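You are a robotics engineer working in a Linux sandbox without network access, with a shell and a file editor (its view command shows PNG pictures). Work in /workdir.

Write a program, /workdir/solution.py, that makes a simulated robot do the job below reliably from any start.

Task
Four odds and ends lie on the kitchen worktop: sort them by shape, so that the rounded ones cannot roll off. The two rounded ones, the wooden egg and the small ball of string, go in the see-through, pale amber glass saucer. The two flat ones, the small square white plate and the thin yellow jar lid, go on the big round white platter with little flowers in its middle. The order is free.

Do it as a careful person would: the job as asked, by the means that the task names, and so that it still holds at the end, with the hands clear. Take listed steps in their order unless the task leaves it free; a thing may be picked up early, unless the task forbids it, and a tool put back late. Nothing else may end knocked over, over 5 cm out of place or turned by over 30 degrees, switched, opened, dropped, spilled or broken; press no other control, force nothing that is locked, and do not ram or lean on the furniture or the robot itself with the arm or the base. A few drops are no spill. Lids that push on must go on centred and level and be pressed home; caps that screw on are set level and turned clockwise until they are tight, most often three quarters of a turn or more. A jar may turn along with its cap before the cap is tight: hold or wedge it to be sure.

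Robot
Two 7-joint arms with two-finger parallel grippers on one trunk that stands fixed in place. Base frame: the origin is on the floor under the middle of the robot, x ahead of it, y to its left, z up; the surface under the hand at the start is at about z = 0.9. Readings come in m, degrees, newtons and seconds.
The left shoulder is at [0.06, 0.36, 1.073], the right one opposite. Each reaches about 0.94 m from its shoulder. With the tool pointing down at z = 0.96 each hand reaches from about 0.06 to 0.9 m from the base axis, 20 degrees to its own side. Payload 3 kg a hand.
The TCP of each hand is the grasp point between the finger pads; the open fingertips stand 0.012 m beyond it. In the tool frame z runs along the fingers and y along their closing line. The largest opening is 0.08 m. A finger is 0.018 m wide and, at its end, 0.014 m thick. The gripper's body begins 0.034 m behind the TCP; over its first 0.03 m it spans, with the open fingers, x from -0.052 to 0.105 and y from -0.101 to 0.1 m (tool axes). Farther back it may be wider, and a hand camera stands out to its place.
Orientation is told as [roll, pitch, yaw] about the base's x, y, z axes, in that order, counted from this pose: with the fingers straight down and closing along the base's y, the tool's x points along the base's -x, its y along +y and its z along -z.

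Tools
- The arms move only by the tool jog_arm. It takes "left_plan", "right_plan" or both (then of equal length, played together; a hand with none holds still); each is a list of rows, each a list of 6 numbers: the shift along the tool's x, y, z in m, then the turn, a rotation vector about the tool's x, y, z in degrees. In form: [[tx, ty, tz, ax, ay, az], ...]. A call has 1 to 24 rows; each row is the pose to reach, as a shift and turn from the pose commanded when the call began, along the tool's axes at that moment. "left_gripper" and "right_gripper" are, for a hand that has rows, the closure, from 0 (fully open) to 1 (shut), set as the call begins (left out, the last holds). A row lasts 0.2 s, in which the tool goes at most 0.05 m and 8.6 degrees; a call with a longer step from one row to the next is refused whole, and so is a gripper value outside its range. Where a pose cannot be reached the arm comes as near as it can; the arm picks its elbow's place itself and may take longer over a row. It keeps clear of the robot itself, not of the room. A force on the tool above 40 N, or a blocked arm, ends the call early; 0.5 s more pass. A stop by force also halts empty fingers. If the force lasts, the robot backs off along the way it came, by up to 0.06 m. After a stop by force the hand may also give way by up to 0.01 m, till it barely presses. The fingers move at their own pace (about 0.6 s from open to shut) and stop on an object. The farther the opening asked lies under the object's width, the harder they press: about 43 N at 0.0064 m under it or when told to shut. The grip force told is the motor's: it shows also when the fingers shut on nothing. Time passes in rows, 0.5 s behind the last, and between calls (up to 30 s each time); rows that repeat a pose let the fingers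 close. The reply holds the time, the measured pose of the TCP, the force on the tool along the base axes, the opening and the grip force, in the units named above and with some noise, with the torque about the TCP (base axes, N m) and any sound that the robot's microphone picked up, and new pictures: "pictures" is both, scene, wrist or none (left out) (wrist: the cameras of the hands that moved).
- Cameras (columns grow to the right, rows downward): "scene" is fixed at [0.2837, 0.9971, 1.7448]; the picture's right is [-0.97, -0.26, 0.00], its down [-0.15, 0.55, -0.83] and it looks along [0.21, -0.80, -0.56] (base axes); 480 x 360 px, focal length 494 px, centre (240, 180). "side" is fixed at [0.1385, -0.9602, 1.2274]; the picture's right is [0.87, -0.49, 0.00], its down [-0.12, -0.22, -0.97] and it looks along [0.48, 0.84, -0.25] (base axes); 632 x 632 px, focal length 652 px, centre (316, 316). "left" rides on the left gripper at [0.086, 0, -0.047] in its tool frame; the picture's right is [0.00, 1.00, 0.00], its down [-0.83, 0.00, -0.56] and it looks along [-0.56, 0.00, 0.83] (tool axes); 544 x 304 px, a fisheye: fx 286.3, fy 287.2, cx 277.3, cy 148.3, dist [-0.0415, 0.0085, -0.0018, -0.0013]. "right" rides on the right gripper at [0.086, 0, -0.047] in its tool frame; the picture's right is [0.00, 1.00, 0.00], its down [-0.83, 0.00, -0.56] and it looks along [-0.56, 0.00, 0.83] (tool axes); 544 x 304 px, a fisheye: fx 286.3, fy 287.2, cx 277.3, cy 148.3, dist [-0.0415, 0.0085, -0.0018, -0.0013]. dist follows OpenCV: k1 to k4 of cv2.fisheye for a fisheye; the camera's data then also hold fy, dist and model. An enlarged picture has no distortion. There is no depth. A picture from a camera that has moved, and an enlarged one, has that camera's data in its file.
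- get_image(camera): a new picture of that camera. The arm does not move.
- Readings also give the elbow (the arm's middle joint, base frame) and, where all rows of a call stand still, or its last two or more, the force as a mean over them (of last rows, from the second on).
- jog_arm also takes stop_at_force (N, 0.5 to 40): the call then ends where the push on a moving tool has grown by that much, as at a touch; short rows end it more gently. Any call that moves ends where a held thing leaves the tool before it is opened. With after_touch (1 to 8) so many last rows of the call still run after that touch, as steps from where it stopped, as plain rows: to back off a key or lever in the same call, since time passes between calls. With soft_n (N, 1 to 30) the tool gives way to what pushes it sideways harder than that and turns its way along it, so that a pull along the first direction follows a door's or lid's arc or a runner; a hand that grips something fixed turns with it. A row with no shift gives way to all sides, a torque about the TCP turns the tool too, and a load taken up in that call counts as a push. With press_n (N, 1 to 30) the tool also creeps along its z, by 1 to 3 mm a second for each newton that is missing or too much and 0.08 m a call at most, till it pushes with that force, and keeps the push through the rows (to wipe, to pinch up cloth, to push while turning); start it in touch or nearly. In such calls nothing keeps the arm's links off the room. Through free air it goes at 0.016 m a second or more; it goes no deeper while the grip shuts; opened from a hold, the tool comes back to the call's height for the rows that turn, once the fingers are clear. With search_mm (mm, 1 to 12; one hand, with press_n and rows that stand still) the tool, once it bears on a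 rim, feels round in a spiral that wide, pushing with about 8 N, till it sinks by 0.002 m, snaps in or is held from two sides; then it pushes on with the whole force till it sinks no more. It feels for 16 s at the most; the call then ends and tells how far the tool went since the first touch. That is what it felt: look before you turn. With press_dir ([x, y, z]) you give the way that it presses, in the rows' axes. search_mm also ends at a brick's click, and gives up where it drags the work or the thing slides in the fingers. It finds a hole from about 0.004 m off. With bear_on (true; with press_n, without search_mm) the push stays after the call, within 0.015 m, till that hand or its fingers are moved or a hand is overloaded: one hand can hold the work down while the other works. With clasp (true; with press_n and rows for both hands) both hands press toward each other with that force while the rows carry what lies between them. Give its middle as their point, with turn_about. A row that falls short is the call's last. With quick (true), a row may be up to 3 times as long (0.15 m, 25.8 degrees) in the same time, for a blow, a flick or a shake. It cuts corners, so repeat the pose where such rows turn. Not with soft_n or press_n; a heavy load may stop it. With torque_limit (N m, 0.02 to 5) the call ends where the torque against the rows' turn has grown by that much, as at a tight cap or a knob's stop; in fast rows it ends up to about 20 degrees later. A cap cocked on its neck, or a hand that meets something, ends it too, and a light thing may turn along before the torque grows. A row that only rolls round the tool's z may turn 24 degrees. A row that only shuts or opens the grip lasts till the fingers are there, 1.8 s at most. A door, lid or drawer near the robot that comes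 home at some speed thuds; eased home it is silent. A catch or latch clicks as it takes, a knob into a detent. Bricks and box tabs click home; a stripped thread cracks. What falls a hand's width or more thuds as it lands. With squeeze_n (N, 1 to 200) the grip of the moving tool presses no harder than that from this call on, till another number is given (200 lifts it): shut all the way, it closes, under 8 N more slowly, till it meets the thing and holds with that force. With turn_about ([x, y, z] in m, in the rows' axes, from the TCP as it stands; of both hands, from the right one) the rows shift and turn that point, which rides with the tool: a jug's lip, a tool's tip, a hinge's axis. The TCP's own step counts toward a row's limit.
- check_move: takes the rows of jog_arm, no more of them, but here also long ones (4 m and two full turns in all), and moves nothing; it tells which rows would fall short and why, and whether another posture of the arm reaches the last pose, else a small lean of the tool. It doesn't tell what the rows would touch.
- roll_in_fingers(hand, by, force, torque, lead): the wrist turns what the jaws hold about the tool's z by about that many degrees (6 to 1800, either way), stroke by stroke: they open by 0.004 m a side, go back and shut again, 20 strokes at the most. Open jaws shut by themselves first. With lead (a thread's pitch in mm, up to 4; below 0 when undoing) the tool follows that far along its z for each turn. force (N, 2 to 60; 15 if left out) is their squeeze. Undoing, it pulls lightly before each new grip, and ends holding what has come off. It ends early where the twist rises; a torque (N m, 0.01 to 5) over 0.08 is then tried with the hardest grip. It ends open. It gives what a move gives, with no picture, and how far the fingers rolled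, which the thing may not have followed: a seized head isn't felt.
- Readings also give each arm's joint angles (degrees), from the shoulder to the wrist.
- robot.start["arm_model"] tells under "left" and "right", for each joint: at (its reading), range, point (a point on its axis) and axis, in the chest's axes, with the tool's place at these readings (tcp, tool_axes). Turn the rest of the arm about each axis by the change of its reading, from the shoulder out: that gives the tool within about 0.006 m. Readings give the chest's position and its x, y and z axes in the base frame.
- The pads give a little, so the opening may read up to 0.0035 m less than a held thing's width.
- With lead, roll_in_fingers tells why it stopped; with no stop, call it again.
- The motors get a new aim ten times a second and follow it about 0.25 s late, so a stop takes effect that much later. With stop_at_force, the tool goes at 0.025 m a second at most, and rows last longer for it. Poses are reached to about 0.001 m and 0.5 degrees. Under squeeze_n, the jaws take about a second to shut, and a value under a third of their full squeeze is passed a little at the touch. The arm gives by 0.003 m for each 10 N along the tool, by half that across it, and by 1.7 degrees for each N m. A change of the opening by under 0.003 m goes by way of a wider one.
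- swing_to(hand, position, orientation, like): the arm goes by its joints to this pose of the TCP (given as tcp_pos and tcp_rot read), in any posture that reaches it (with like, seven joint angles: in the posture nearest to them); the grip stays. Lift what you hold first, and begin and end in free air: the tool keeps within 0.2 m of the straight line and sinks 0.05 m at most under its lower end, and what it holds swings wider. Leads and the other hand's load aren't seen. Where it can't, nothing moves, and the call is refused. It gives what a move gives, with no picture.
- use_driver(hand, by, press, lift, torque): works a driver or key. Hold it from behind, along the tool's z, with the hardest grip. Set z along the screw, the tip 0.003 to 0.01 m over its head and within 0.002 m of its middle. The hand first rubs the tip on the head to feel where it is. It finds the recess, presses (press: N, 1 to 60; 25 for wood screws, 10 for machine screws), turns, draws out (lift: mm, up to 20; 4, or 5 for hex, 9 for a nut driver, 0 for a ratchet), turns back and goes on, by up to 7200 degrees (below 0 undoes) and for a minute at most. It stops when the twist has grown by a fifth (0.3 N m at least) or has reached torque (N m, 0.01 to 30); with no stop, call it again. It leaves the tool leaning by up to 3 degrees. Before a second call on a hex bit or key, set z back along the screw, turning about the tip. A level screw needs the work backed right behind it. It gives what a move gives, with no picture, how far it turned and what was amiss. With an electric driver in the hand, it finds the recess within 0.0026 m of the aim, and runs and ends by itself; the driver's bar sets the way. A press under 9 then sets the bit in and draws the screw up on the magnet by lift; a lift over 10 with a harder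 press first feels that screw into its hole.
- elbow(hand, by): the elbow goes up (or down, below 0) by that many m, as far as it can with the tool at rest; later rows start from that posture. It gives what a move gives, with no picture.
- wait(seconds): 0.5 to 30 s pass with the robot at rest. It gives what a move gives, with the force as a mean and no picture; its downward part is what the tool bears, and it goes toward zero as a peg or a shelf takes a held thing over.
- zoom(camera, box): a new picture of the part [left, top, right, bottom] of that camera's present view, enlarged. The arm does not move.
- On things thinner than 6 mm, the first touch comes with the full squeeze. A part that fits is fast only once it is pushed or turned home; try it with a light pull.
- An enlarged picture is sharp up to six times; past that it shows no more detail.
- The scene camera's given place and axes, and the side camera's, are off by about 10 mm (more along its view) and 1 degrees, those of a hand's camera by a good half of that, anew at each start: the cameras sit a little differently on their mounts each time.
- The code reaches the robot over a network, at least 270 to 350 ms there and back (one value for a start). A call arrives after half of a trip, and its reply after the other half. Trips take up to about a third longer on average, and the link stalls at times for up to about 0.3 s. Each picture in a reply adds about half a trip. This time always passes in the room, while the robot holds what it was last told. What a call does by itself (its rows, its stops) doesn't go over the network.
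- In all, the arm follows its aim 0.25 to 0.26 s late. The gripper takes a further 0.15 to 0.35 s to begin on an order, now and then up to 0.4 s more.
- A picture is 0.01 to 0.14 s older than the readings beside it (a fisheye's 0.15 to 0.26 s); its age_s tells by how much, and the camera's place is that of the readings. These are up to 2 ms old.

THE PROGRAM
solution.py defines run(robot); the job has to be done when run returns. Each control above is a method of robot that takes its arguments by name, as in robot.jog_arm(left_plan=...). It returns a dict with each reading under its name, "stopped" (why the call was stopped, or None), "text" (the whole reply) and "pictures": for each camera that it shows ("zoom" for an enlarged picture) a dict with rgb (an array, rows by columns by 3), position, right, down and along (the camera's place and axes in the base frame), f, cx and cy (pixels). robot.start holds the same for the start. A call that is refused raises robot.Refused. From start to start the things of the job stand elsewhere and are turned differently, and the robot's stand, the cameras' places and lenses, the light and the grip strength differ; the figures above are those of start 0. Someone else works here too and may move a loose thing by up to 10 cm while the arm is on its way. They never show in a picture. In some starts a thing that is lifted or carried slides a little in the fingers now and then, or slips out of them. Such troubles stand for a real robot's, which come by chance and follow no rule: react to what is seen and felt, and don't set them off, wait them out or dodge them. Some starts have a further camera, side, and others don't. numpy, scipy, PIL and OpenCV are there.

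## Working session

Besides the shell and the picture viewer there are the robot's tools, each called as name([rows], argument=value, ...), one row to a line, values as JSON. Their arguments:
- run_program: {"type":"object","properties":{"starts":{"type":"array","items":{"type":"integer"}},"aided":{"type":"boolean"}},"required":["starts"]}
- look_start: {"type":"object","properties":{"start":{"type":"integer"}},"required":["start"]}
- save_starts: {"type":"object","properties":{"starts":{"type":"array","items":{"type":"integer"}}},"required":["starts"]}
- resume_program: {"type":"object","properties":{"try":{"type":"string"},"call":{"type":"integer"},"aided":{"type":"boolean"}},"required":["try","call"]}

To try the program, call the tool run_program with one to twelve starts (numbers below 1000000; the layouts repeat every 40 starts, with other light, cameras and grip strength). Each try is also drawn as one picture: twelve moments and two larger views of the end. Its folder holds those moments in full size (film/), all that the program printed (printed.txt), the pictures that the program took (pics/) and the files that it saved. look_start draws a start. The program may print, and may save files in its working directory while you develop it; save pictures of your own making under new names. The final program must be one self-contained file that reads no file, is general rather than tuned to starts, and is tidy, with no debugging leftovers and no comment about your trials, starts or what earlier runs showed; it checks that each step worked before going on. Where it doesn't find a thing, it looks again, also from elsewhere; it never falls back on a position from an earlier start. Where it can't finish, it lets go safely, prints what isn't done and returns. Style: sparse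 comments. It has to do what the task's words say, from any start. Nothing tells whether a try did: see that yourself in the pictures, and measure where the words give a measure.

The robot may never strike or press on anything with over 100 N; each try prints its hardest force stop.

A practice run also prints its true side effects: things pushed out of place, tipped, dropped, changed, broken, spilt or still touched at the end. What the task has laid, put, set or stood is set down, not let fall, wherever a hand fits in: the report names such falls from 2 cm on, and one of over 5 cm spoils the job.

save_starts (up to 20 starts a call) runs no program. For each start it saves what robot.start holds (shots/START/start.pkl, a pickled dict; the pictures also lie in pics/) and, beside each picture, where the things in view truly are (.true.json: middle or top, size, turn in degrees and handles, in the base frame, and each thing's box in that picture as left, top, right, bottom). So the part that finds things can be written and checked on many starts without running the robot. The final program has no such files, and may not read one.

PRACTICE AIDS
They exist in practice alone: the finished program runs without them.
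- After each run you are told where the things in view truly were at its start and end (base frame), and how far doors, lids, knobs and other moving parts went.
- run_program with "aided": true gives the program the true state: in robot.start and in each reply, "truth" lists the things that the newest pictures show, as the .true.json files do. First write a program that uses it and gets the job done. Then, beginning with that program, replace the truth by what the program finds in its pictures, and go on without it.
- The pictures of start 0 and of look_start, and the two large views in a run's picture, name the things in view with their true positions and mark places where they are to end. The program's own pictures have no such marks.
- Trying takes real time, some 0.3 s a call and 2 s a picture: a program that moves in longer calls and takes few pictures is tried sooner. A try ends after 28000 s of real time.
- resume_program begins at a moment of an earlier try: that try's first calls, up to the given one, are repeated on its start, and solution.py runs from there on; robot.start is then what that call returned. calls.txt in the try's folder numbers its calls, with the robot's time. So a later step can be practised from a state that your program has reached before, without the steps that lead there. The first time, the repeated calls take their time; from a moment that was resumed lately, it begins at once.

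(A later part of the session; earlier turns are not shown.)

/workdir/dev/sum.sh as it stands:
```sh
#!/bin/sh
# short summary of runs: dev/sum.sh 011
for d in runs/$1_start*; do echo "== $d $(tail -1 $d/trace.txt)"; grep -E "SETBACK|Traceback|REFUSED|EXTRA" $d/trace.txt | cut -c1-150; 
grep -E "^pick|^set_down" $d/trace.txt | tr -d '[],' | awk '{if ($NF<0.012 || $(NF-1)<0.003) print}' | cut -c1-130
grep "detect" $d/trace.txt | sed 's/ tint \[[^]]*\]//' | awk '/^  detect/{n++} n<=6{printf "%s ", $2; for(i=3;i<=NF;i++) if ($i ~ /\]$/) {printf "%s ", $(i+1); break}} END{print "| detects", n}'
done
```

run_program(starts=[83,84,87,92,94,95,97,98], aided=true)

```text
start 83: the program ran to its end; ended at 537 s after 230 calls; force stops 0; side effects: none; picture: runs/023_start83/film.png
truly, at the start (base frame, m): darning egg middle [0.761, -0.202, 0.92], turned 42.0 degrees; amber glass saucer middle [0.6, -0.06, 0.911], turned -2.0 degrees; small ball of kitchen string middle [0.834, -0.192, 0.921], turned 73.0 degrees; pulp tray middle [0.6, -0.21, 0.905], turned 180.0 degrees; floral cake platter middle [0.703, -0.428, 0.911], turned 180.0 degrees; spare jar lid middle [0.645, 0.207, 0.905], turned 35.0 degrees; dishwasher programme dial middle [0.539, -0.429, 0.782], turned to 0.0 degrees (shut 0.0, open 210.0); dishwasher load dial middle [0.539, -0.149, 0.768], turned to 0.0 degrees (shut 0.0, open 90.0); washing machine programme dial middle [0.539, 0.044, 0.772], turned to -0.0 degrees (shut 0.0, open 210.0); upturned steel saucepan middle [0.519, -0.663, 0.962], turned 156.0 degrees; washing machine temperature dial middle [0.539, 0.139, 0.774], turned to -0.0 degrees (shut 0.0, open 210.0); dishwasher start button middle [0.544, -0.094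, 0.755], slid to -0.0 (shut 0.0, open 0.004)
truly, at the end (base frame, m): darning egg middle [0.611, -0.053, 0.925], turned 48.0 degrees; amber glass saucer middle [0.6, -0.06, 0.911], turned -2.0 degrees; small ball of kitchen string middle [0.577, -0.087, 0.926], turned 73.0 degrees; pulp tray middle [0.701, -0.394, 0.911], turned 180.0 degrees; floral cake platter middle [0.703, -0.428, 0.911], turned 180.0 degrees; spare jar lid middle [0.677, -0.493, 0.911], turned 65.0 degrees; cheese cube middle [0.66, 0.44, 0.919], turned 162.0 degrees; upturned steel saucepan middle [0.519, -0.663, 0.962], turned 156.0 degrees; cheese saucer middle [0.64, 0.57, 0.907], turned -90.0 degrees; dishwasher programme dial middle [0.539, -0.429, 0.782], turned to 0.0 degrees (shut 0.0, open 210.0); cheese grater crank middle [0.737, 0.555, 1.042], turned to -0.1 degrees (shut 0.0, open 360.0); left tilt-out flap middle [0.265, -0.563, 0.787], turned to -0.0 degrees (shut 0.0, open 40.0); cheese cube middle [0.71, 0.44, 0.919], turned -171.0 degrees; small cheese board middle [0.71, 0.44, 0.904], turned -90.0 degrees
truly, parts that move: dishwasher programme dial turns from 0 (shut) to 210 (open) degrees: 0 at the start, 0 to 0 on the way, 0 at the end; dishwasher load dial turns from 0 (shut) to 90 (open) degrees: 0 at the start, 0 to 0 on the way, 0 at the end; washing machine programme dial turns from 0 (shut) to 210 (open) degrees: -0 at the start, -0 to -0 on the way, -0 at the end; washing machine temperature dial turns from 0 (shut) to 210 (open) degrees: -0 at the start, -0 to -0 on the way, -0 at the end; dishwasher start button slides from 0 (shut) to 4 (open) mm: -0 at the start, -0 to -0 on the way, -0 at the end; washing machine spin dial turns from 0 (shut) to 90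 (open) degrees: -0 at the start, -0 to -0 on the way, -0 at the end; left tilt-out flap turns from 0 (shut) to 40 (open) degrees: -0 at the start, -0 to -0 on the way, -0 at the end; cheese grater crank turns from 0 (shut) to 360 (open) degrees: -0.1 at the start, -0.1 to -0.1 on the way, -0.1 at the end
Setback: the wooden egg is no longer where it was.
Done: the square plate lies in its place, the platter.
Done: the yellow lid lies in its place, the platter.
Done: the wooden egg lies in its place, the glass saucer.
Done: the ball of string lies in its place, the glass saucer.

start 84: the program ran to its end; ended at 537 s after 254 calls; force stops 0; side effects: none; picture: runs/023_start84/film.png
truly, at the start (base frame, m): darning egg middle [0.735, -0.214, 0.92], turned -50.0 degrees; amber glass saucer middle [0.609, 0.001, 0.911], turned -82.0 degrees; small ball of kitchen string middle [0.837, -0.215, 0.921], turned -47.0 degrees; pulp tray middle [0.622, -0.214, 0.905], turned -176.0 degrees; floral cake platter middle [0.703, -0.428, 0.911], turned -180.0 degrees; spare jar lid middle [0.649, 0.296, 0.905], turned 53.0 degrees; dishwasher programme dial middle [0.539, -0.429, 0.782], turned to 0.0 degrees (shut 0.0, open 210.0); murex shell middle [0.858, 0.016, 0.963], turned -118.0 degrees; upturned steel saucepan middle [0.52, -0.663, 0.962], turned 156.0 degrees; dishwasher load dial middle [0.539, -0.149, 0.768], turned to 0.0 degrees (shut 0.0, open 90.0); washing machine temperature dial middle [0.539, 0.139, 0.774], turned to -0.0 degrees (shut 0.0, open 210.0); washing machine programme dial middle [0.539, 0.044, 0.772], turned to -0.0 degrees (shut 0.0, open 210.0)
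truly, at the end (base frame, m): darning egg middle [0.617, 0.007, 0.925], turned -50.0 degrees; amber glass saucer middle [0.608, 0.0, 0.911], turned -82.0 degrees; small ball of kitchen string middle [0.572, -0.016, 0.926], turned -32.0 degrees; pulp tray middle [0.706, -0.468, 0.911], turned -176.0 degrees; floral cake platter middle [0.703, -0.428, 0.911], turned 180.0 degrees; spare jar lid middle [0.703, -0.37, 0.911], turned 84.0 degrees; cheese cube middle [0.66, 0.44, 0.919], turned 162.0 degrees; upturned steel saucepan middle [0.52, -0.663, 0.962], turned 156.0 degrees; cheese saucer middle [0.64, 0.57, 0.907], turned -90.0 degrees; dishwasher programme dial middle [0.539, -0.429, 0.782], turned to 0.0 degrees (shut 0.0, open 210.0); cheese grater crank middle [0.737, 0.555, 1.042], turned to -0.1 degrees (shut 0.0, open 360.0); left tilt-out flap middle [0.266, -0.563, 0.787], turned to -0.0 degrees (shut 0.0, open 40.0); cheese cube middle [0.71, 0.44, 0.919], turned -171.0 degrees; small cheese board middle [0.71, 0.44, 0.904], turned -90.0 degrees
truly, parts that move: dishwasher programme dial turns from 0 (shut) to 210 (open) degrees: 0 at the start, 0 to 0 on the way, 0 at the end; dishwasher load dial turns from 0 (shut) to 90 (open) degrees: 0 at the start, 0 to 0 on the way, 0 at the end; washing machine temperature dial turns from 0 (shut) to 210 (open) degrees: -0 at the start, -0 to -0 on the way, -0 at the end; washing machine programme dial turns from 0 (shut) to 210 (open) degrees: -0 at the start, -0 to -0 on the way, -0 at the end; washing machine spin dial turns from 0 (shut) to 90 (open) degrees: -0 at the start, -0 to -0 on the way, -0 at the end; left tilt-out flap turns from 0 (shut) to 40 (open) degrees: -0 at the start, -0 to -0 on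 the way, -0 at the end; cheese grater crank turns from 0 (shut) to 360 (open) degrees: -0.1 at the start, -0.1 to -0.1 on the way, -0.1 at the end; washing machine start button slides from 0 (shut) to 4 (open) mm: -0 at the start, -0 to -0 on the way, -0 at the end
Setback: the yellow lid is no longer where it was.
Done: the square plate lies in its place, the platter.
Done: the yellow lid lies in its place, the platter.
Done: the wooden egg lies in its place, the glass saucer.
Done: the ball of string lies in its place, the glass saucer.

start 87: the program ran to its end; ended at 543 s after 236 calls; force stops 0; side effects: none; picture: runs/023_start87/film.png
truly, at the start (base frame, m): darning egg middle [0.722, -0.209, 0.92], turned -18.0 degrees; amber glass saucer middle [0.609, -0.024, 0.911], turned -53.0 degrees; small ball of kitchen string middle [0.801, -0.189, 0.921], turned 53.0 degrees; pulp tray middle [0.6, -0.21, 0.905], turned -180.0 degrees; floral cake platter middle [0.703, -0.428, 0.911], turned -180.0 degrees; spare jar lid middle [0.64, 0.236, 0.905], turned -148.0 degrees; upturned steel saucepan middle [0.52, -0.663, 0.962], turned 156.0 degrees; honey dipper middle [0.869, -0.555, 1.087], turned -140.0 degrees; dishwasher programme dial middle [0.539, -0.429, 0.782], turned to 0.0 degrees (shut 0.0, open 210.0); murex shell middle [0.858, 0.016, 0.963], turned -118.0 degrees; cheese cube middle [0.66, 0.44, 0.919], turned 162.0 degrees; pottery dove middle [0.9, -0.62, 1.118], turned -138.0 degrees; cheese cube middle [0.71, 0.44, 0.919], turned -171.0 degrees; small cheese board middle [0.71, 0.44, 0.904], turned -90.0 degrees; cheese cube middle [0.76, 0.44, 0.919], turned 171.0 degrees; wicker table mat middle [0.87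, 0.035, 0.904], turned -180.0 degrees
truly, at the end (base frame, m): darning egg middle [0.616, -0.005, 0.925], turned -18.0 degrees; amber glass saucer middle [0.609, -0.024, 0.911], turned -53.0 degrees; small ball of kitchen string middle [0.595, -0.055, 0.926], turned 79.0 degrees; pulp tray middle [0.702, -0.372, 0.915], turned -103.0 degrees; floral cake platter middle [0.703, -0.428, 0.911], turned 180.0 degrees; spare jar lid middle [0.666, -0.463, 0.911], turned -148.0 degrees; cheese cube middle [0.66, 0.44, 0.919], turned 162.0 degrees; upturned steel saucepan middle [0.52, -0.663, 0.962], turned 156.0 degrees; cheese saucer middle [0.64, 0.57, 0.907], turned -90.0 degrees; cheese grater crank middle [0.737, 0.555, 1.042], turned to -0.1 degrees (shut 0.0, open 360.0); dishwasher programme dial middle [0.539, -0.429, 0.782], turned to 0.0 degrees (shut 0.0, open 210.0); left tilt-out flap middle [0.266, -0.563, 0.787], turned to -0.0 degrees (shut 0.0, open 40.0); cheese cube middle [0.71, 0.44, 0.919], turned -171.0 degrees; small cheese board middle [0.71, 0.44, 0.904], turned -90.0 degrees
truly, parts that move: dishwasher programme dial turns from 0 (shut) to 210 (open) degrees: 0 at the start, 0 to 0 on the way, 0 at the end; cheese grater crank turns from 0 (shut) to 360 (open) degrees: -0.1 at the start, -0.1 to -0.1 on the way, -0.1 at the end; left tilt-out flap turns from 0 (shut) to 40 (open) degrees: -0 at the start, -0 to -0 on the way, -0 at the end; washing machine spin dial turns from 0 (shut) to 90 (open) degrees: -0 at the start, -0 to -0 on the way, -0 at the end; washing machine programme dial turns from 0 (shut) to 210 (open) degrees: -0 at the start, -0 to -0 on the way, -0 at the end; washing machine temperature dial turns from 0 (shut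) to 210 (open) degrees: -0 at the start, -0 to -0 on the way, -0 at the end; washing machine start button slides from 0 (shut) to 4 (open) mm: -0 at the start, -0 to -0 on the way, -0 at the end; dishwasher load dial turns from 0 (shut) to 90 (open) degrees: 0 at the start, 0 to 0 on the way, 0 at the end
Setback: the square plate is no longer where it was.
Setback: the right arm did not get through: stopped in row 9 (right hand): the held thing left the tool; the commanded pose is now the measured one.
Done: the square plate lies in its place, the platter.
Done: the yellow lid lies in its place, the platter.
Done: the wooden egg lies in its place, the glass saucer.
Done: the ball of string lies in its place, the glass saucer.

start 92: the program ran to its end; ended at 373 s after 172 calls; force stops 0; side effects: none; picture: runs/023_start92/film.png
truly, at the start (base frame, m): darning egg middle [0.711, -0.231, 0.92], turned 80.0 degrees; amber glass saucer middle [0.598, -0.021, 0.911], turned -168.0 degrees; small ball of kitchen string middle [0.873, -0.211, 0.921], turned -100.0 degrees; pulp tray middle [0.6, -0.21, 0.905], turned -180.0 degrees; floral cake platter middle [0.703, -0.428, 0.911], turned -180.0 degrees; spare jar lid middle [0.636, 0.135, 0.905], turned -166.0 degrees; dishwasher programme dial middle [0.539, -0.429, 0.782], turned to 0.0 degrees (shut 0.0, open 210.0); upturned steel saucepan middle [0.52, -0.663, 0.962], turned 156.0 degrees; murex shell middle [0.858, 0.016, 0.963], turned -118.0 degrees; honey dipper middle [0.869, -0.555, 1.087], turned -140.0 degrees; dishwasher load dial middle [0.539, -0.149, 0.768], turned to 0.0 degrees (shut 0.0, open 90.0); cheese cube middle [0.66, 0.44, 0.919], turned 162.0 degrees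; washing machine temperature dial middle [0.539, 0.139, 0.774], turned to -0.0 degrees (shut 0.0, open 210.0); washing machine spin dial middle [0.539, 0.214, 0.774], turned to -0.0 degrees (shut 0.0, open 90.0); washing machine programme dial middle [0.539, 0.044, 0.772], turned to -0.0 degrees (shut 0.0, open 210.0); cheese cube middle [0.71, 0.44, 0.919], turned -171.0 degrees
truly, at the end (base frame, m): darning egg middle [0.601, -0.011, 0.925], turned 64.0 degrees; amber glass saucer middle [0.598, -0.021, 0.911], turned -168.0 degrees; small ball of kitchen string middle [0.584, -0.051, 0.926], turned -22.0 degrees; pulp tray middle [0.702, -0.468, 0.911], turned 180.0 degrees; floral cake platter middle [0.703, -0.428, 0.911], turned 180.0 degrees; spare jar lid middle [0.701, -0.372, 0.911], turned -121.0 degrees; cheese cube middle [0.66, 0.44, 0.919], turned 162.0 degrees; upturned steel saucepan middle [0.52, -0.663, 0.962], turned 156.0 degrees; cheese saucer middle [0.64, 0.57, 0.907], turned -90.0 degrees; dishwasher programme dial middle [0.539, -0.429, 0.782], turned to 0.0 degrees (shut 0.0, open 210.0); cheese grater crank middle [0.737, 0.555, 1.042], turned to -0.1 degrees (shut 0.0, open 360.0); left tilt-out flap middle [0.266, -0.563, 0.787], turned to -0.0 degrees (shut 0.0, open 40.0); cheese cube middle [0.71, 0.44, 0.919], turned -171.0 degrees; small cheese board middle [0.71, 0.44, 0.904], turned -90.0 degrees
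truly, parts that move: dishwasher programme dial turns from 0 (shut) to 210 (open) degrees: 0 at the start, 0 to 0 on the way, 0 at the end; dishwasher load dial turns from 0 (shut) to 90 (open) degrees: 0 at the start, 0 to 0 on the way, 0 at the end; washing machine temperature dial turns from 0 (shut) to 210 (open) degrees: -0 at the start, -0 to -0 on the way, -0 at the end; washing machine spin dial turns from 0 (shut) to 90 (open) degrees: -0 at the start, -0 to -0 on the way, -0 at the end; washing machine programme dial turns from 0 (shut) to 210 (open) degrees: -0 at the start, -0 to -0 on the way, -0 at the end; cheese grater crank turns from 0 (shut) to 360 (open) degrees: -0.1 at the start, -0.1 to -0.1 on the way, -0.1 at the end; washing machine start button slides from 0 (shut) to 4 (open) mm: -0 at the start, -0 to -0 on the way, -0 at the end; left tilt-out flap turns from 0 (shut) to 40 (open) degrees: -0 at the start, -0 to -0 on the way, -0 at the end
Done: the square plate lies in its place, the platter.
Done: the yellow lid lies in its place, the platter.
Done: the wooden egg lies in its place, the glass saucer.
Done: the ball of string lies in its place, the glass saucer.

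start 94: the program ran to its end; ended at 458 s after 222 calls; force stops 0; side effects: none; picture: runs/023_start94/film.png
truly, at the start (base frame, m): darning egg middle [0.696, -0.193, 0.92], turned -170.0 degrees; amber glass saucer middle [0.619, 0.024, 0.911], turned 87.0 degrees; small ball of kitchen string middle [0.827, -0.148, 0.921], turned -133.0 degrees; pulp tray middle [0.584, -0.209, 0.905], turned 3.0 degrees; floral cake platter middle [0.703, -0.428, 0.911], turned 180.0 degrees; spare jar lid middle [0.751, 0.261, 0.905], turned 79.0 degrees; murex shell middle [0.858, 0.015, 0.963], turned -118.0 degrees; wicker table mat middle [0.87, 0.035, 0.904], turned 180.0 degrees; washing machine programme dial middle [0.539, 0.044, 0.772], turned to -0.0 degrees (shut 0.0, open 210.0); washing machine temperature dial middle [0.539, 0.139, 0.774], turned to -0.0 degrees (shut 0.0, open 210.0)
truly, at the end (base frame, m): darning egg middle [0.619, 0.032, 0.925], turned -170.0 degrees; amber glass saucer middle [0.619, 0.024, 0.911], turned 87.0 degrees; small ball of kitchen string middle [0.583, 0.01, 0.926], turned 167.0 degrees; pulp tray middle [0.702, -0.467, 0.911], turned 4.0 degrees; floral cake platter middle [0.703, -0.428, 0.911], turned 180.0 degrees; spare jar lid middle [0.683, -0.374, 0.911], turned 13.0 degrees; cheese cube middle [0.66, 0.44, 0.919], turned 162.0 degrees; upturned steel saucepan middle [0.519, -0.663, 0.962], turned 156.0 degrees; cheese saucer middle [0.64, 0.57, 0.907], turned -90.0 degrees; dishwasher programme dial middle [0.539, -0.429, 0.782], turned to 0.0 degrees (shut 0.0, open 210.0); left tilt-out flap middle [0.265, -0.563, 0.787], turned to -0.0 degrees (shut 0.0, open 40.0); cheese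 grater crank middle [0.737, 0.555, 1.042], turned to -0.1 degrees (shut 0.0, open 360.0); cheese cube middle [0.71, 0.44, 0.919], turned -171.0 degrees; small cheese board middle [0.71, 0.44, 0.904], turned -90.0 degrees
truly, parts that move: washing machine programme dial turns from 0 (shut) to 210 (open) degrees: -0 at the start, -0 to -0 on the way, -0 at the end; washing machine temperature dial turns from 0 (shut) to 210 (open) degrees: -0 at the start, -0 to -0 on the way, -0 at the end; washing machine spin dial turns from 0 (shut) to 90 (open) degrees: -0 at the start, -0 to -0 on the way, -0 at the end; dishwasher programme dial turns from 0 (shut) to 210 (open) degrees: 0 at the start, 0 to 0 on the way, 0 at the end; left tilt-out flap turns from 0 (shut) to 40 (open) degrees: -0 at the start, -0 to -0 on the way, -0 at the end; cheese grater crank turns from 0 (shut) to 360 (open) degrees: -0.1 at the start, -0.1 to -0.1 on the way, -0.1 at the end; washing machine start button slides from 0 (shut) to 4 (open) mm: -0 at the start, -0 to -0 on the way, -0 at the end; dishwasher load dial turns from 0 (shut) to 90 (open) degrees: 0 at the start, 0 to 0 on the way, 0 at the end
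Setback: the right arm did not get through: stopped in row 7 (right hand): the held thing left the tool; the commanded pose is now the measured one.
Done: the square plate lies in its place, the platter.
Done: the yellow lid lies in its place, the platter.
Done: the wooden egg lies in its place, the glass saucer.
Done: the ball of string lies in its place, the glass saucer.

start 95: the program ran to its end; ended at 357 s after 173 calls; force stops 0; side effects: none; picture: runs/023_start95/film.png
truly, at the start (base frame, m): darning egg middle [0.701, -0.224, 0.92], turned 179.0 degrees; amber glass saucer middle [0.633, -0.063, 0.911], turned 180.0 degrees; small ball of kitchen string middle [0.863, -0.211, 0.921], turned 54.0 degrees; pulp tray middle [0.6, -0.21, 0.905], turned -180.0 degrees; floral cake platter middle [0.703, -0.428, 0.911], turned -180.0 degrees; spare jar lid middle [0.587, 0.174, 0.905], turned 56.0 degrees; dishwasher programme dial middle [0.539, -0.429, 0.782], turned to 0.0 degrees (shut 0.0, open 210.0); murex shell middle [0.858, 0.016, 0.963], turned -118.0 degrees; upturned steel saucepan middle [0.52, -0.663, 0.962], turned 156.0 degrees; dishwasher load dial middle [0.539, -0.149, 0.768], turned to 0.0 degrees (shut 0.0, open 90.0); washing machine temperature dial middle [0.539, 0.139, 0.774], turned to -0.0 degrees (shut 0.0, open 210.0); washing machine programme dial middle [0.539, 0.044, 0.772], turned to -0.0 degrees (shut 0.0, open 210.0); washing machine spin dial middle [0.539, 0.214, 0.774], turned to -0.0 degrees (shut 0.0, open 90.0); cheese cube middle [0.66, 0.44, 0.919], turned 162.0 degrees; wicker table mat middle [0.87, 0.035, 0.904], turned -180.0 degrees
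truly, at the end (base frame, m): darning egg middle [0.634, -0.043, 0.925], turned 179.0 degrees; amber glass saucer middle [0.633, -0.063, 0.911], turned 180.0 degrees; small ball of kitchen string middle [0.609, -0.089, 0.926], turned 84.0 degrees; pulp tray middle [0.704, -0.391, 0.911], turned 180.0 degrees; floral cake platter middle [0.703, -0.428, 0.911], turned -180.0 degrees; spare jar lid middle [0.681, -0.483, 0.911], turned 71.0 degrees; cheese cube middle [0.66, 0.44, 0.919], turned 162.0 degrees; upturned steel saucepan middle [0.52, -0.663, 0.962], turned 156.0 degrees; cheese saucer middle [0.64, 0.57, 0.907], turned -90.0 degrees; cheese grater crank middle [0.737, 0.555, 1.042], turned to -0.1 degrees (shut 0.0, open 360.0); dishwasher programme dial middle [0.539, -0.429, 0.782], turned to 0.0 degrees (shut 0.0, open 210.0); left tilt-out flap middle [0.266, -0.563, 0.787], turned to -0.0 degrees (shut 0.0, open 40.0); cheese cube middle [0.71, 0.44, 0.919], turned -171.0 degrees; small cheese board middle [0.71, 0.44, 0.904], turned -90.0 degrees
truly, parts that move: dishwasher programme dial turns from 0 (shut) to 210 (open) degrees: 0 at the start, 0 to 0 on the way, 0 at the end; dishwasher load dial turns from 0 (shut) to 90 (open) degrees: 0 at the start, 0 to 0 on the way, 0 at the end; washing machine temperature dial turns from 0 (shut) to 210 (open) degrees: -0 at the start, -0 to -0 on the way, -0 at the end; washing machine programme dial turns from 0 (shut) to 210 (open) degrees: -0 at the start, -0 to -0 on the way, -0 at the end; washing machine spin dial turns from 0 (shut) to 90 (open) degrees: -0 at the start, -0 to -0 on the way, -0 at the end; left tilt-out flap turns from 0 (shut) to 40 (open) degrees: -0 at the start, -0 to -0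 on the way, -0 at the end; cheese grater crank turns from 0 (shut) to 360 (open) degrees: -0.1 at the start, -0.1 to -0.1 on the way, -0.1 at the end; washing machine start button slides from 0 (shut) to 4 (open) mm: -0 at the start, -0 to -0 on the way, -0 at the end
Done: the square plate lies in its place, the platter.
Done: the yellow lid lies in its place, the platter.
Done: the wooden egg lies in its place, the glass saucer.
Done: the ball of string lies in its place, the glass saucer.

start 97: the program ran to its end; ended at 435 s after 202 calls; force stops 0; side effects: none; picture: runs/023_start97/film.png
truly, at the start (base frame, m): darning egg middle [0.73, -0.25, 0.92], turned -180.0 degrees; amber glass saucer middle [0.636, 0.023, 0.911], turned -84.0 degrees; small ball of kitchen string middle [0.831, -0.194, 0.921], turned 47.0 degrees; pulp tray middle [0.6, -0.26, 0.905], turned -180.0 degrees; floral cake platter middle [0.703, -0.478, 0.911], turned -180.0 degrees; spare jar lid middle [0.722, 0.24, 0.905], turned 170.0 degrees; murex shell middle [0.858, -0.034, 0.963], turned -118.0 degrees; cheese cube middle [0.66, 0.39, 0.919], turned 162.0 degrees; wicker table mat middle [0.87, -0.015, 0.904], turned -180.0 degrees; cheese cube middle [0.71, 0.39, 0.919], turned -171.0 degrees; upturned steel saucepan middle [0.52, -0.713, 0.962], turned 156.0 degrees; small cheese board middle [0.71, 0.39, 0.904], turned -90.0 degrees; cheese cube middle [0.76, 0.39, 0.919], turned 171.0 degrees; washing machine temperature dial middle [0.539, 0.089, 0.774], turned to -0.0 degrees (shut 0.0, open 210.0); washing machine spin dial middle [0.539, 0.164, 0.774], turned to -0.0 degrees (shut 0.0, open 90.0); dishwasher programme dial middle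 [0.539, -0.479, 0.782], turned to 0.0 degrees (shut 0.0, open 210.0)
truly, at the end (base frame, m): darning egg middle [0.636, 0.044, 0.925], turned -180.0 degrees; amber glass saucer middle [0.636, 0.023, 0.911], turned -84.0 degrees; small ball of kitchen string middle [0.636, -0.014, 0.926], turned 46.0 degrees; pulp tray middle [0.703, -0.518, 0.911], turned 180.0 degrees; floral cake platter middle [0.703, -0.478, 0.911], turned 180.0 degrees; spare jar lid middle [0.702, -0.423, 0.911], turned -115.0 degrees; cheese cube middle [0.66, 0.39, 0.919], turned 162.0 degrees; cheese saucer middle [0.64, 0.52, 0.907], turned -90.0 degrees; cheese grater crank middle [0.737, 0.505, 1.042], turned to -0.1 degrees (shut 0.0, open 360.0); cheese cube middle [0.71, 0.39, 0.919], turned -171.0 degrees; upturned steel saucepan middle [0.52, -0.713, 0.962], turned 156.0 degrees; dishwasher programme dial middle [0.539, -0.479, 0.782], turned to 0.0 degrees (shut 0.0, open 210.0); small cheese board middle [0.71, 0.39, 0.904], turned -90.0 degrees
truly, parts that move: washing machine temperature dial turns from 0 (shut) to 210 (open) degrees: -0 at the start, -0 to -0 on the way, -0 at the end; washing machine spin dial turns from 0 (shut) to 90 (open) degrees: -0 at the start, -0 to -0 on the way, -0 at the end; dishwasher programme dial turns from 0 (shut) to 210 (open) degrees: 0 at the start, 0 to 0 on the way, 0 at the end; cheese grater crank turns from 0 (shut) to 360 (open) degrees: -0.1 at the start, -0.1 to -0.1 on the way, -0.1 at the end; washing machine start button slides from 0 (shut) to 4 (open) mm: -0 at the start, -0 to -0 on the way, -0 at the end; detergent drawer slides from 0 (shut) to 150 (open) mm: 0 at the start, 0 to 0 on the way, 0 at the end; dishwasher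 load dial turns from 0 (shut) to 90 (open) degrees: 0 at the start, 0 to 0 on the way, 0 at the end; dishwasher start button slides from 0 (shut) to 4 (open) mm: -0 at the start, -0 to -0 on the way, -0 at the end
Done: the square plate lies in its place, the platter.
Done: the yellow lid lies in its place, the platter.
Done: the wooden egg lies in its place, the glass saucer.
Done: the ball of string lies in its place, the glass saucer.

start 98: the program ran to its end; ended at 430 s after 210 calls; force stops 0; side effects: none; picture: runs/023_start98/film.png
truly, at the start (base frame, m): darning egg middle [0.701, -0.236, 0.92], turned 175.0 degrees; amber glass saucer middle [0.633, -0.113, 0.911], turned 180.0 degrees; small ball of kitchen string middle [0.793, -0.22, 0.921], turned -68.0 degrees; pulp tray middle [0.6, -0.26, 0.905], turned 180.0 degrees; floral cake platter middle [0.703, -0.478, 0.911], turned 180.0 degrees; spare jar lid middle [0.688, 0.028, 0.905], turned -10.0 degrees; murex shell middle [0.858, -0.035, 0.963], turned -118.0 degrees; wicker table mat middle [0.87, -0.015, 0.904], turned 180.0 degrees; dishwasher programme dial middle [0.539, -0.479, 0.782], turned to 0.0 degrees (shut 0.0, open 210.0); upturned steel saucepan middle [0.519, -0.713, 0.962], turned 156.0 degrees; washing machine programme dial middle [0.539, -0.006, 0.772], turned to -0.0 degrees (shut 0.0, open 210.0)
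truly, at the end (base frame, m): darning egg middle [0.642, -0.095, 0.925], turned 175.0 degrees; amber glass saucer middle [0.633, -0.113, 0.911], turned 180.0 degrees; small ball of kitchen string middle [0.609, -0.138, 0.926], turned -68.0 degrees; pulp tray middle [0.669, -0.514, 0.913], turned 134.0 degrees; floral cake platter middle [0.703, -0.478, 0.911], turned 180.0 degrees; spare jar lid middle [0.736, -0.445, 0.911], turned 2.0 degrees; cheese cube middle [0.66, 0.39, 0.919], turned 162.0 degrees; cheese saucer middle [0.64, 0.52, 0.907], turned -90.0 degrees; cheese grater crank middle [0.737, 0.505, 1.042], turned to -0.1 degrees (shut 0.0, open 360.0); cheese cube middle [0.71, 0.39, 0.919], turned -171.0 degrees; upturned steel saucepan middle [0.519, -0.713, 0.962], turned 156.0 degrees; dishwasher programme dial middle [0.539, -0.479, 0.782], turned to 0.0 degrees (shut 0.0, open 210.0); small cheese board middle [0.71, 0.39, 0.904], turned -90.0 degrees
truly, parts that move: dishwasher programme dial turns from 0 (shut) to 210 (open) degrees: 0 at the start, 0 to 0 on the way, 0 at the end; washing machine programme dial turns from 0 (shut) to 210 (open) degrees: -0 at the start, -0 to -0 on the way, -0 at the end; washing machine temperature dial turns from 0 (shut) to 210 (open) degrees: -0 at the start, -0 to -0 on the way, -0 at the end; left tilt-out flap turns from 0 (shut) to 40 (open) degrees: -0 at the start, -0 to -0 on the way, -0 at the end; washing machine spin dial turns from 0 (shut) to 90 (open) degrees: -0 at the start, -0 to -0 on the way, -0 at the end; washing machine start button slides from 0 (shut) to 4 (open) mm: -0 at the start, -0 to -0 on the way, -0 at the end; cheese grater crank turns from 0 (shut) to 360 (open) degrees: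 -0.1 at the start, -0.1 to -0.1 on the way, -0.1 at the end; detergent drawer slides from 0 (shut) to 150 (open) mm: 0 at the start, 0 to 0 on the way, 0 at the end
Setback: the right arm did not get through: stopped in row 1 (right hand): the held thing left the tool; the commanded pose is now the measured one.
Setback: the square plate is no longer where it was.
Done: the square plate lies in its place, the platter.
Done: the yellow lid lies in its place, the platter.
Done: the wooden egg lies in its place, the glass saucer.
Done: the ball of string lies in its place, the glass saucer.
```

```bash
cd /workdir && dev/sum.sh 023; grep -v "^   #" runs/023_start87/trace.txt | sed 's/ tint \[[^]]*\]//' | cut -c1-150
```

```text
== runs/023_start83 END cpu 189 views 68 calls 230 t 536.4
SETBACK the wooden egg is no longer where it was
platter 0.65 saucer 0.65 plate 0.68 lid 0.70 egg 0.49 string 0.33 | detects 45
== runs/023_start84 END cpu 149 views 71 calls 254 t 536.8
SETBACK the yellow lid is no longer where it was
platter 0.65 saucer 0.62 plate 0.72 lid 0.72 egg 0.57 string 0.50 | detects 45
== runs/023_start87 END cpu 184 views 67 calls 236 t 542.8
SETBACK the square plate is no longer where it was
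SETBACK the right arm did not get through: stopped in row 9 (right hand): the held thing left the tool; the commanded pose is now the measured one
platter 0.69 saucer 0.71 plate 0.68 lid 0.82 egg 0.55 string 0.57 | detects 45
== runs/023_start92 END cpu 91 views 52 calls 172 t 372.3
platter 0.70 saucer 0.71 plate 0.71 lid 0.81 egg 0.61 string 0.63 | detects 33
== runs/023_start94 END cpu 106 views 62 calls 222 t 457.5
SETBACK the right arm did not get through: stopped in row 7 (right hand): the held thing left the tool; the commanded pose is now the measured one
platter 0.65 saucer 0.65 plate 0.73 lid 0.75 egg 0.68 string 0.59 | detects 37
== runs/023_start95 END cpu 91 views 52 calls 173 t 357.3
platter 0.66 saucer 0.65 plate 0.72 lid 0.80 egg 0.65 string 0.66 | detects 33
== runs/023_start97 END cpu 117 views 57 calls 202 t 435.2
platter 0.74 saucer 0.70 plate 0.71 lid 0.82 egg 0.56 string 0.55 | detects 37
== runs/023_start98 END cpu 101 views 62 calls 210 t 429.4
SETBACK the square plate is not in the fingers
SETBACK the right arm did not get through: stopped in row 1 (right hand): the held thing left the tool; the commanded pose is now the measured one
SETBACK the square plate is no longer where it was
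platter 0.60 saucer 0.68 plate 0.73 lid 0.74 egg 0.67 string 0.64 | detects 39
  detect platter v[0, 3, 4, 6, 8, 10] 0.69 [0.7, -0.427] err [-3.0, 1.0] 1.4s
  detect saucer v[0, 3, 4, 6, 8, 10] 0.71 [0.609, -0.023] err [-0.0, 1.0] 1.0s
  detect plate v[0, 3, 4, 6, 8, 10] 0.68 [0.599, -0.209] | -4.39 [0.96, -0.221] err [-1.0, 1.0] 9.2s
  detect lid v[0, 3, 4, 6, 8, 10] 0.82 [0.639, 0.237] | 0.32 [0.659, 0.441] err [-1.0, 1.0] 1.0s
  detect egg v[0, 3, 4, 6, 8, 10] 0.55 [0.72, -0.209] | 0.45 [0.649, 0.442] err [-2.0, 0.0] 9.7s
  detect string v[0, 3, 4, 6, 8, 10] 0.57 [0.799, -0.187] | 0.34 [1.001, -0.358] err [-2.0, 2.0] 2.4s
  detect egg v[0, 3, 4, 6, 8, 10, 12] 0.56 [0.72, -0.21] | 0.45 [0.649, 0.442] err [-2.0, -1.0] 11.1s
  detect string v[0, 3, 4, 6, 8, 10, 12] 0.53 [0.8, -0.188] | 0.31 [0.657, 0.437] err [-2.0, 1.0] 2.2s
  detect egg v[0, 3, 4, 6, 8, 10, 12, 14] 0.55 [0.72, -0.21] | 0.42 [0.644, 0.412] err [-2.0, -1.0] 13.4s
  detect string v[0, 3, 4, 6, 8, 10, 12, 14] 0.52 [0.8, -0.188] | 0.37 [0.657, 0.438] err [-1.0, 2.0] 2.8s
inspect @42 t101.4 platter
  detect platter v[16, 17] 0.68 [0.701, -0.43] err [-2.0, -2.0] 0.2s
transfer @49 t129.7 square plate level 0.9001 l[2.4, -1.3, 7.6] r[-2.4, 2.1, 0.5]
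  detect plate v[18, 19] 0.80 [0.6, -0.21] | 0.40 [0.622, -0.338] err [-0.0, -0.0] 1.4s
  scout [0.81, -0.509] [20, 21] [[0.74, -0.47, 1.05, -11.23, -2.34, -11.77]]
  scout [0.887, -0.443] [22, 23] [[0.66, -0.4, 1.1, -5.73, -2.39, -23.88]]
pick @67 t162.4 right square plate [0.6, -0.163, 0.919] [-0.0, 0.0, 0.0] gap 0.026 clear [0.025, 0.025]
  detect plate* v[24] 0.75 [0.626, -0.217] | 0.35 [0.566, -0.218] err [-3.0, -1.0] 0.3s
SETBACK the square plate is no longer where it was
let_go @68 t162.4 
transfer @68 t162.4 square plate level 0.9002 l[2.4, -1.3, 7.6] r[-2.3, 3.5, -0.6]
  detect plate v[25, 26] 0.79 [0.628, -0.218] | 0.27 [0.726, -0.231] err [-1.0, -2.0] 1.0s
pick @75 t176.3 right square plate [0.628, -0.17, 0.919] [-0.0, 0.0, 0.0] gap 0.026 clear [0.025, 0.025]
  detect plate* v[27] 0.93 [0.628, -0.216] err [-1.0, -0.0] 0.3s
let_go @83 t190.8 
SETBACK the right arm did not get through: stopped in row 9 (right hand): the held thing left the tool; the commanded pose is now the measured one
transfer @84 t192.2 yellow lid level 0.9001 l[2.4, -1.3, 7.6] r[-1.8, 3.5, -0.6]
  detect lid v[28, 29] 0.88 [0.64, 0.237] | -0.01 [0.698, 0.147] err [-0.0, 1.0] 0.4s
  scout [0.804, -0.062] [30, 31] [[0.78, -0.02, 1.1, -29.56, -11.84, -20.88]]
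  scout [0.81, 0.039] [32, 33] [[0.81, 0.06, 1.1, -3.16, -1.32, -23.96]]
pick @103 t226.7 left yellow lid [0.64, 0.237, 0.914] [-12.0, 0.0, 0.0] gap 0.080 clear [0.025, 0.025]
  detect lid* v[34] 0.99 [0.64, 0.237] | -0.08 [0.63, 0.176] err [-0.0, 1.0] 0.2s
set_down @111 t241.1 [0.618, 0.153, 0.914] [-12.0, 0.0, 0.0] spot [0.618, 0.153, 0.9, 0.0, 0.0, 0.0] clear [0.025, 0.025]
transfer @114 t248.7 yellow lid level 0.8999 l[2.9, -1.2, 8.0] r[-1.8, 3.5, -0.6]
  detect lid* v[35, 36] 1.05 [0.618, 0.155] | 0.07 [0.634, 0.015] err [0.0, 2.0] 0.5s
pick @124 t269.8 right yellow lid [0.618, 0.155, 0.914] [43.0, 0.0, 0.0] gap 0.080 clear [0.025, 0.025]
  detect lid* v[37] 0.97 [0.618, 0.152] err [0.0, -1.0] 0.2s
  detect platter* v[38] 0.85 [0.703, -0.429] err [-0.0, -1.0] 0.2s
set_down @134 t292.9 [0.667, -0.464, 0.92] [43.0, 0.0, 0.0] spot [0.667, -0.464, 0.906, 0.0, 0.0, 0.0] clear [0.022, 0.025]
inspect @137 t301.2 platter
  detect platter* v[39, 40] 0.97 [0.703, -0.429] err [0.0, -1.0] 0.4s
  detect lid* v[39, 40] 1.04 [0.666, -0.465] | 0.11 [0.776, -0.27] err [0.0, -2.0] 0.3s
inspect @142 t308.4 glass saucer
  detect saucer v[41, 42] 0.68 [0.61, -0.025] | 0.19 [0.676, 0.072] err [1.0, -1.0] 0.4s
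transfer @147 t317.9 wooden egg level 0.9000 l[3.0, -1.2, 8.0] r[-1.8, 3.6, -0.8]
  detect egg v[0, 3, 4, 6, 8, 10, 12, 14, 16, 18, 20, 22, 25, 28, 30, 32, 35, 39, 41] 0.64 [0.72, -0.21] | 0.43 [0.644, 0.412] err [-1.0, -1.0] 28.9s
  detect egg v[43, 44] 0.76 [0.721, -0.21] | 0.31 [0.802, -0.189] err [-1.0, -1.0] 2.3s
pick @155 t366.5 right wooden egg [0.721, -0.21, 0.915] [70.0, 6.0, -2.0] gap 0.061 clear [0.016, 0.025]
  detect egg* v[45] 0.98 [0.721, -0.211] | 0.42 [0.719, -0.239] err [-1.0, -2.0] 0.8s
  detect saucer* v[46] 0.79 [0.609, -0.025] | 0.28 [0.614, -0.113] err [0.0, -1.0] 0.2s
set_down @162 t382.5 [0.617, -0.006, 0.92] [70.0, 6.0, -2.0] spot [0.617, -0.006, 0.905, 1.222, 0.0, 0.0] clear [0.007, 0.025]
inspect @165 t390.9 glass saucer
  detect saucer* v[47, 48] 0.91 [0.61, -0.025] err [1.0, -1.0] 0.4s
  detect egg* v[47, 48] 1.12 [0.616, -0.005] | 0.28 [0.657, -0.023] err [-0.0, -0.0] 1.7s
transfer @170 t396.4 ball of string level 0.9000 l[3.0, -1.2, 8.0] r[-1.8, 3.6, -0.8]
  detect string v[0, 3, 4, 6, 8, 10, 12, 14, 16, 18, 20, 22, 25, 28, 30, 32, 35, 39, 41, 43, 47] 0.67 [0.801, -0.189] | 0.40 [0.656, 0.438] err [-0.0,
  detect string v[49, 50] 0.90 [0.801, -0.189] | 0.17 [0.764, -0.309] err [-0.0, -0.0] 0.8s
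  scout [0.976, -0.181] [51, 52] [[0.75, -0.2, 1.1, 11.08, 4.61, -23.55]]
  scout [0.902, -0.027] [53, 54] [[0.78, -0.05, 1.1, 21.58, 8.83, -22.32]]
pick @188 t435.5 right ball of string [0.801, -0.189, 0.923] [36.0, 0.0, 0.0] gap 0.060 clear [0.025, 0.023]
  detect string* v[55] 1.04 [0.8, -0.19] | 0.25 [0.816, -0.167] err [-1.0, -1.0] 0.3s
  detect saucer* v[56] 0.66 [0.608, -0.025] | 0.22 [0.625, -0.12] err [-1.0, -1.0] 0.2s
set_down @195 t449.4 [0.596, -0.057, 0.928] [66.0, 0.0, 0.0] spot [0.596, -0.057, 0.905, 0.524, 0.0, 0.0] clear [0.007, 0.025]
inspect @198 t457.9 glass saucer
  detect saucer* v[57, 58] 0.90 [0.61, -0.025] | 0.10 [0.526, 0.036] err [1.0, -1.0] 0.4s
  detect egg* v[57, 58] 1.10 [0.616, -0.004] | 0.27 [0.657, -0.021] err [-0.0, 1.0] 1.8s
  detect string* v[57, 58] 1.09 [0.595, -0.055] | 0.20 [0.519, 0.021] err [-0.0, 0.0] 0.6s
transfer @203 t463.3 square plate level 0.9000 l[3.0, -1.2, 8.0] r[-1.8, 3.6, -0.8]
  detect plate v[59, 60] 0.77 [0.656, -0.307] | 0.21 [0.533, -0.33] err [2.0, -2.0] 1.9s
pick @211 t485.7 right square plate [0.658, -0.357, 0.925] [2.0, 13.0, 5.0] gap 0.026 clear [0.009, 0.025]
  detect plate* v[61] 0.90 [0.656, -0.305] err [2.0, 0.0] 0.4s
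  detect platter* v[62] 0.68 [0.701, -0.432] err [-2.0, -4.0] 0.2s
set_down @220 t502.4 [0.749, -0.382, 0.926] [77.0, 0.0, 0.0] spot [0.703, -0.371, 0.907, 1.343, -0.0, -0.027] clear [0.016, 0.025]
inspect @223 t511.2 platter
  detect platter* v[63, 64] 1.09 [0.703, -0.428] err [0.0, -0.0] 0.4s
  detect plate* v[63, 64] 1.02 [0.703, -0.371] | 0.45 [0.765, -0.594] err [1.0, 1.0] 2.8s
  detect lid* v[63, 64] 1.04 [0.667, -0.464] | -0.01 [0.62, -0.356] err [1.0, -1.0] 0.4s
inspect @229 t520.7 glass saucer
  detect saucer* v[65, 66] 0.89 [0.61, -0.024] err [1.0, -0.0] 0.4s
  detect egg* v[65, 66] 1.10 [0.616, -0.004] | 0.29 [0.658, -0.025] err [0.0, 1.0] 1.8s
  detect string* v[65, 66] 1.10 [0.595, -0.054] | 0.19 [0.52, 0.021] err [0.0, 1.0] 0.6s
END cpu 184 views 67 calls 236 t 542.8
```

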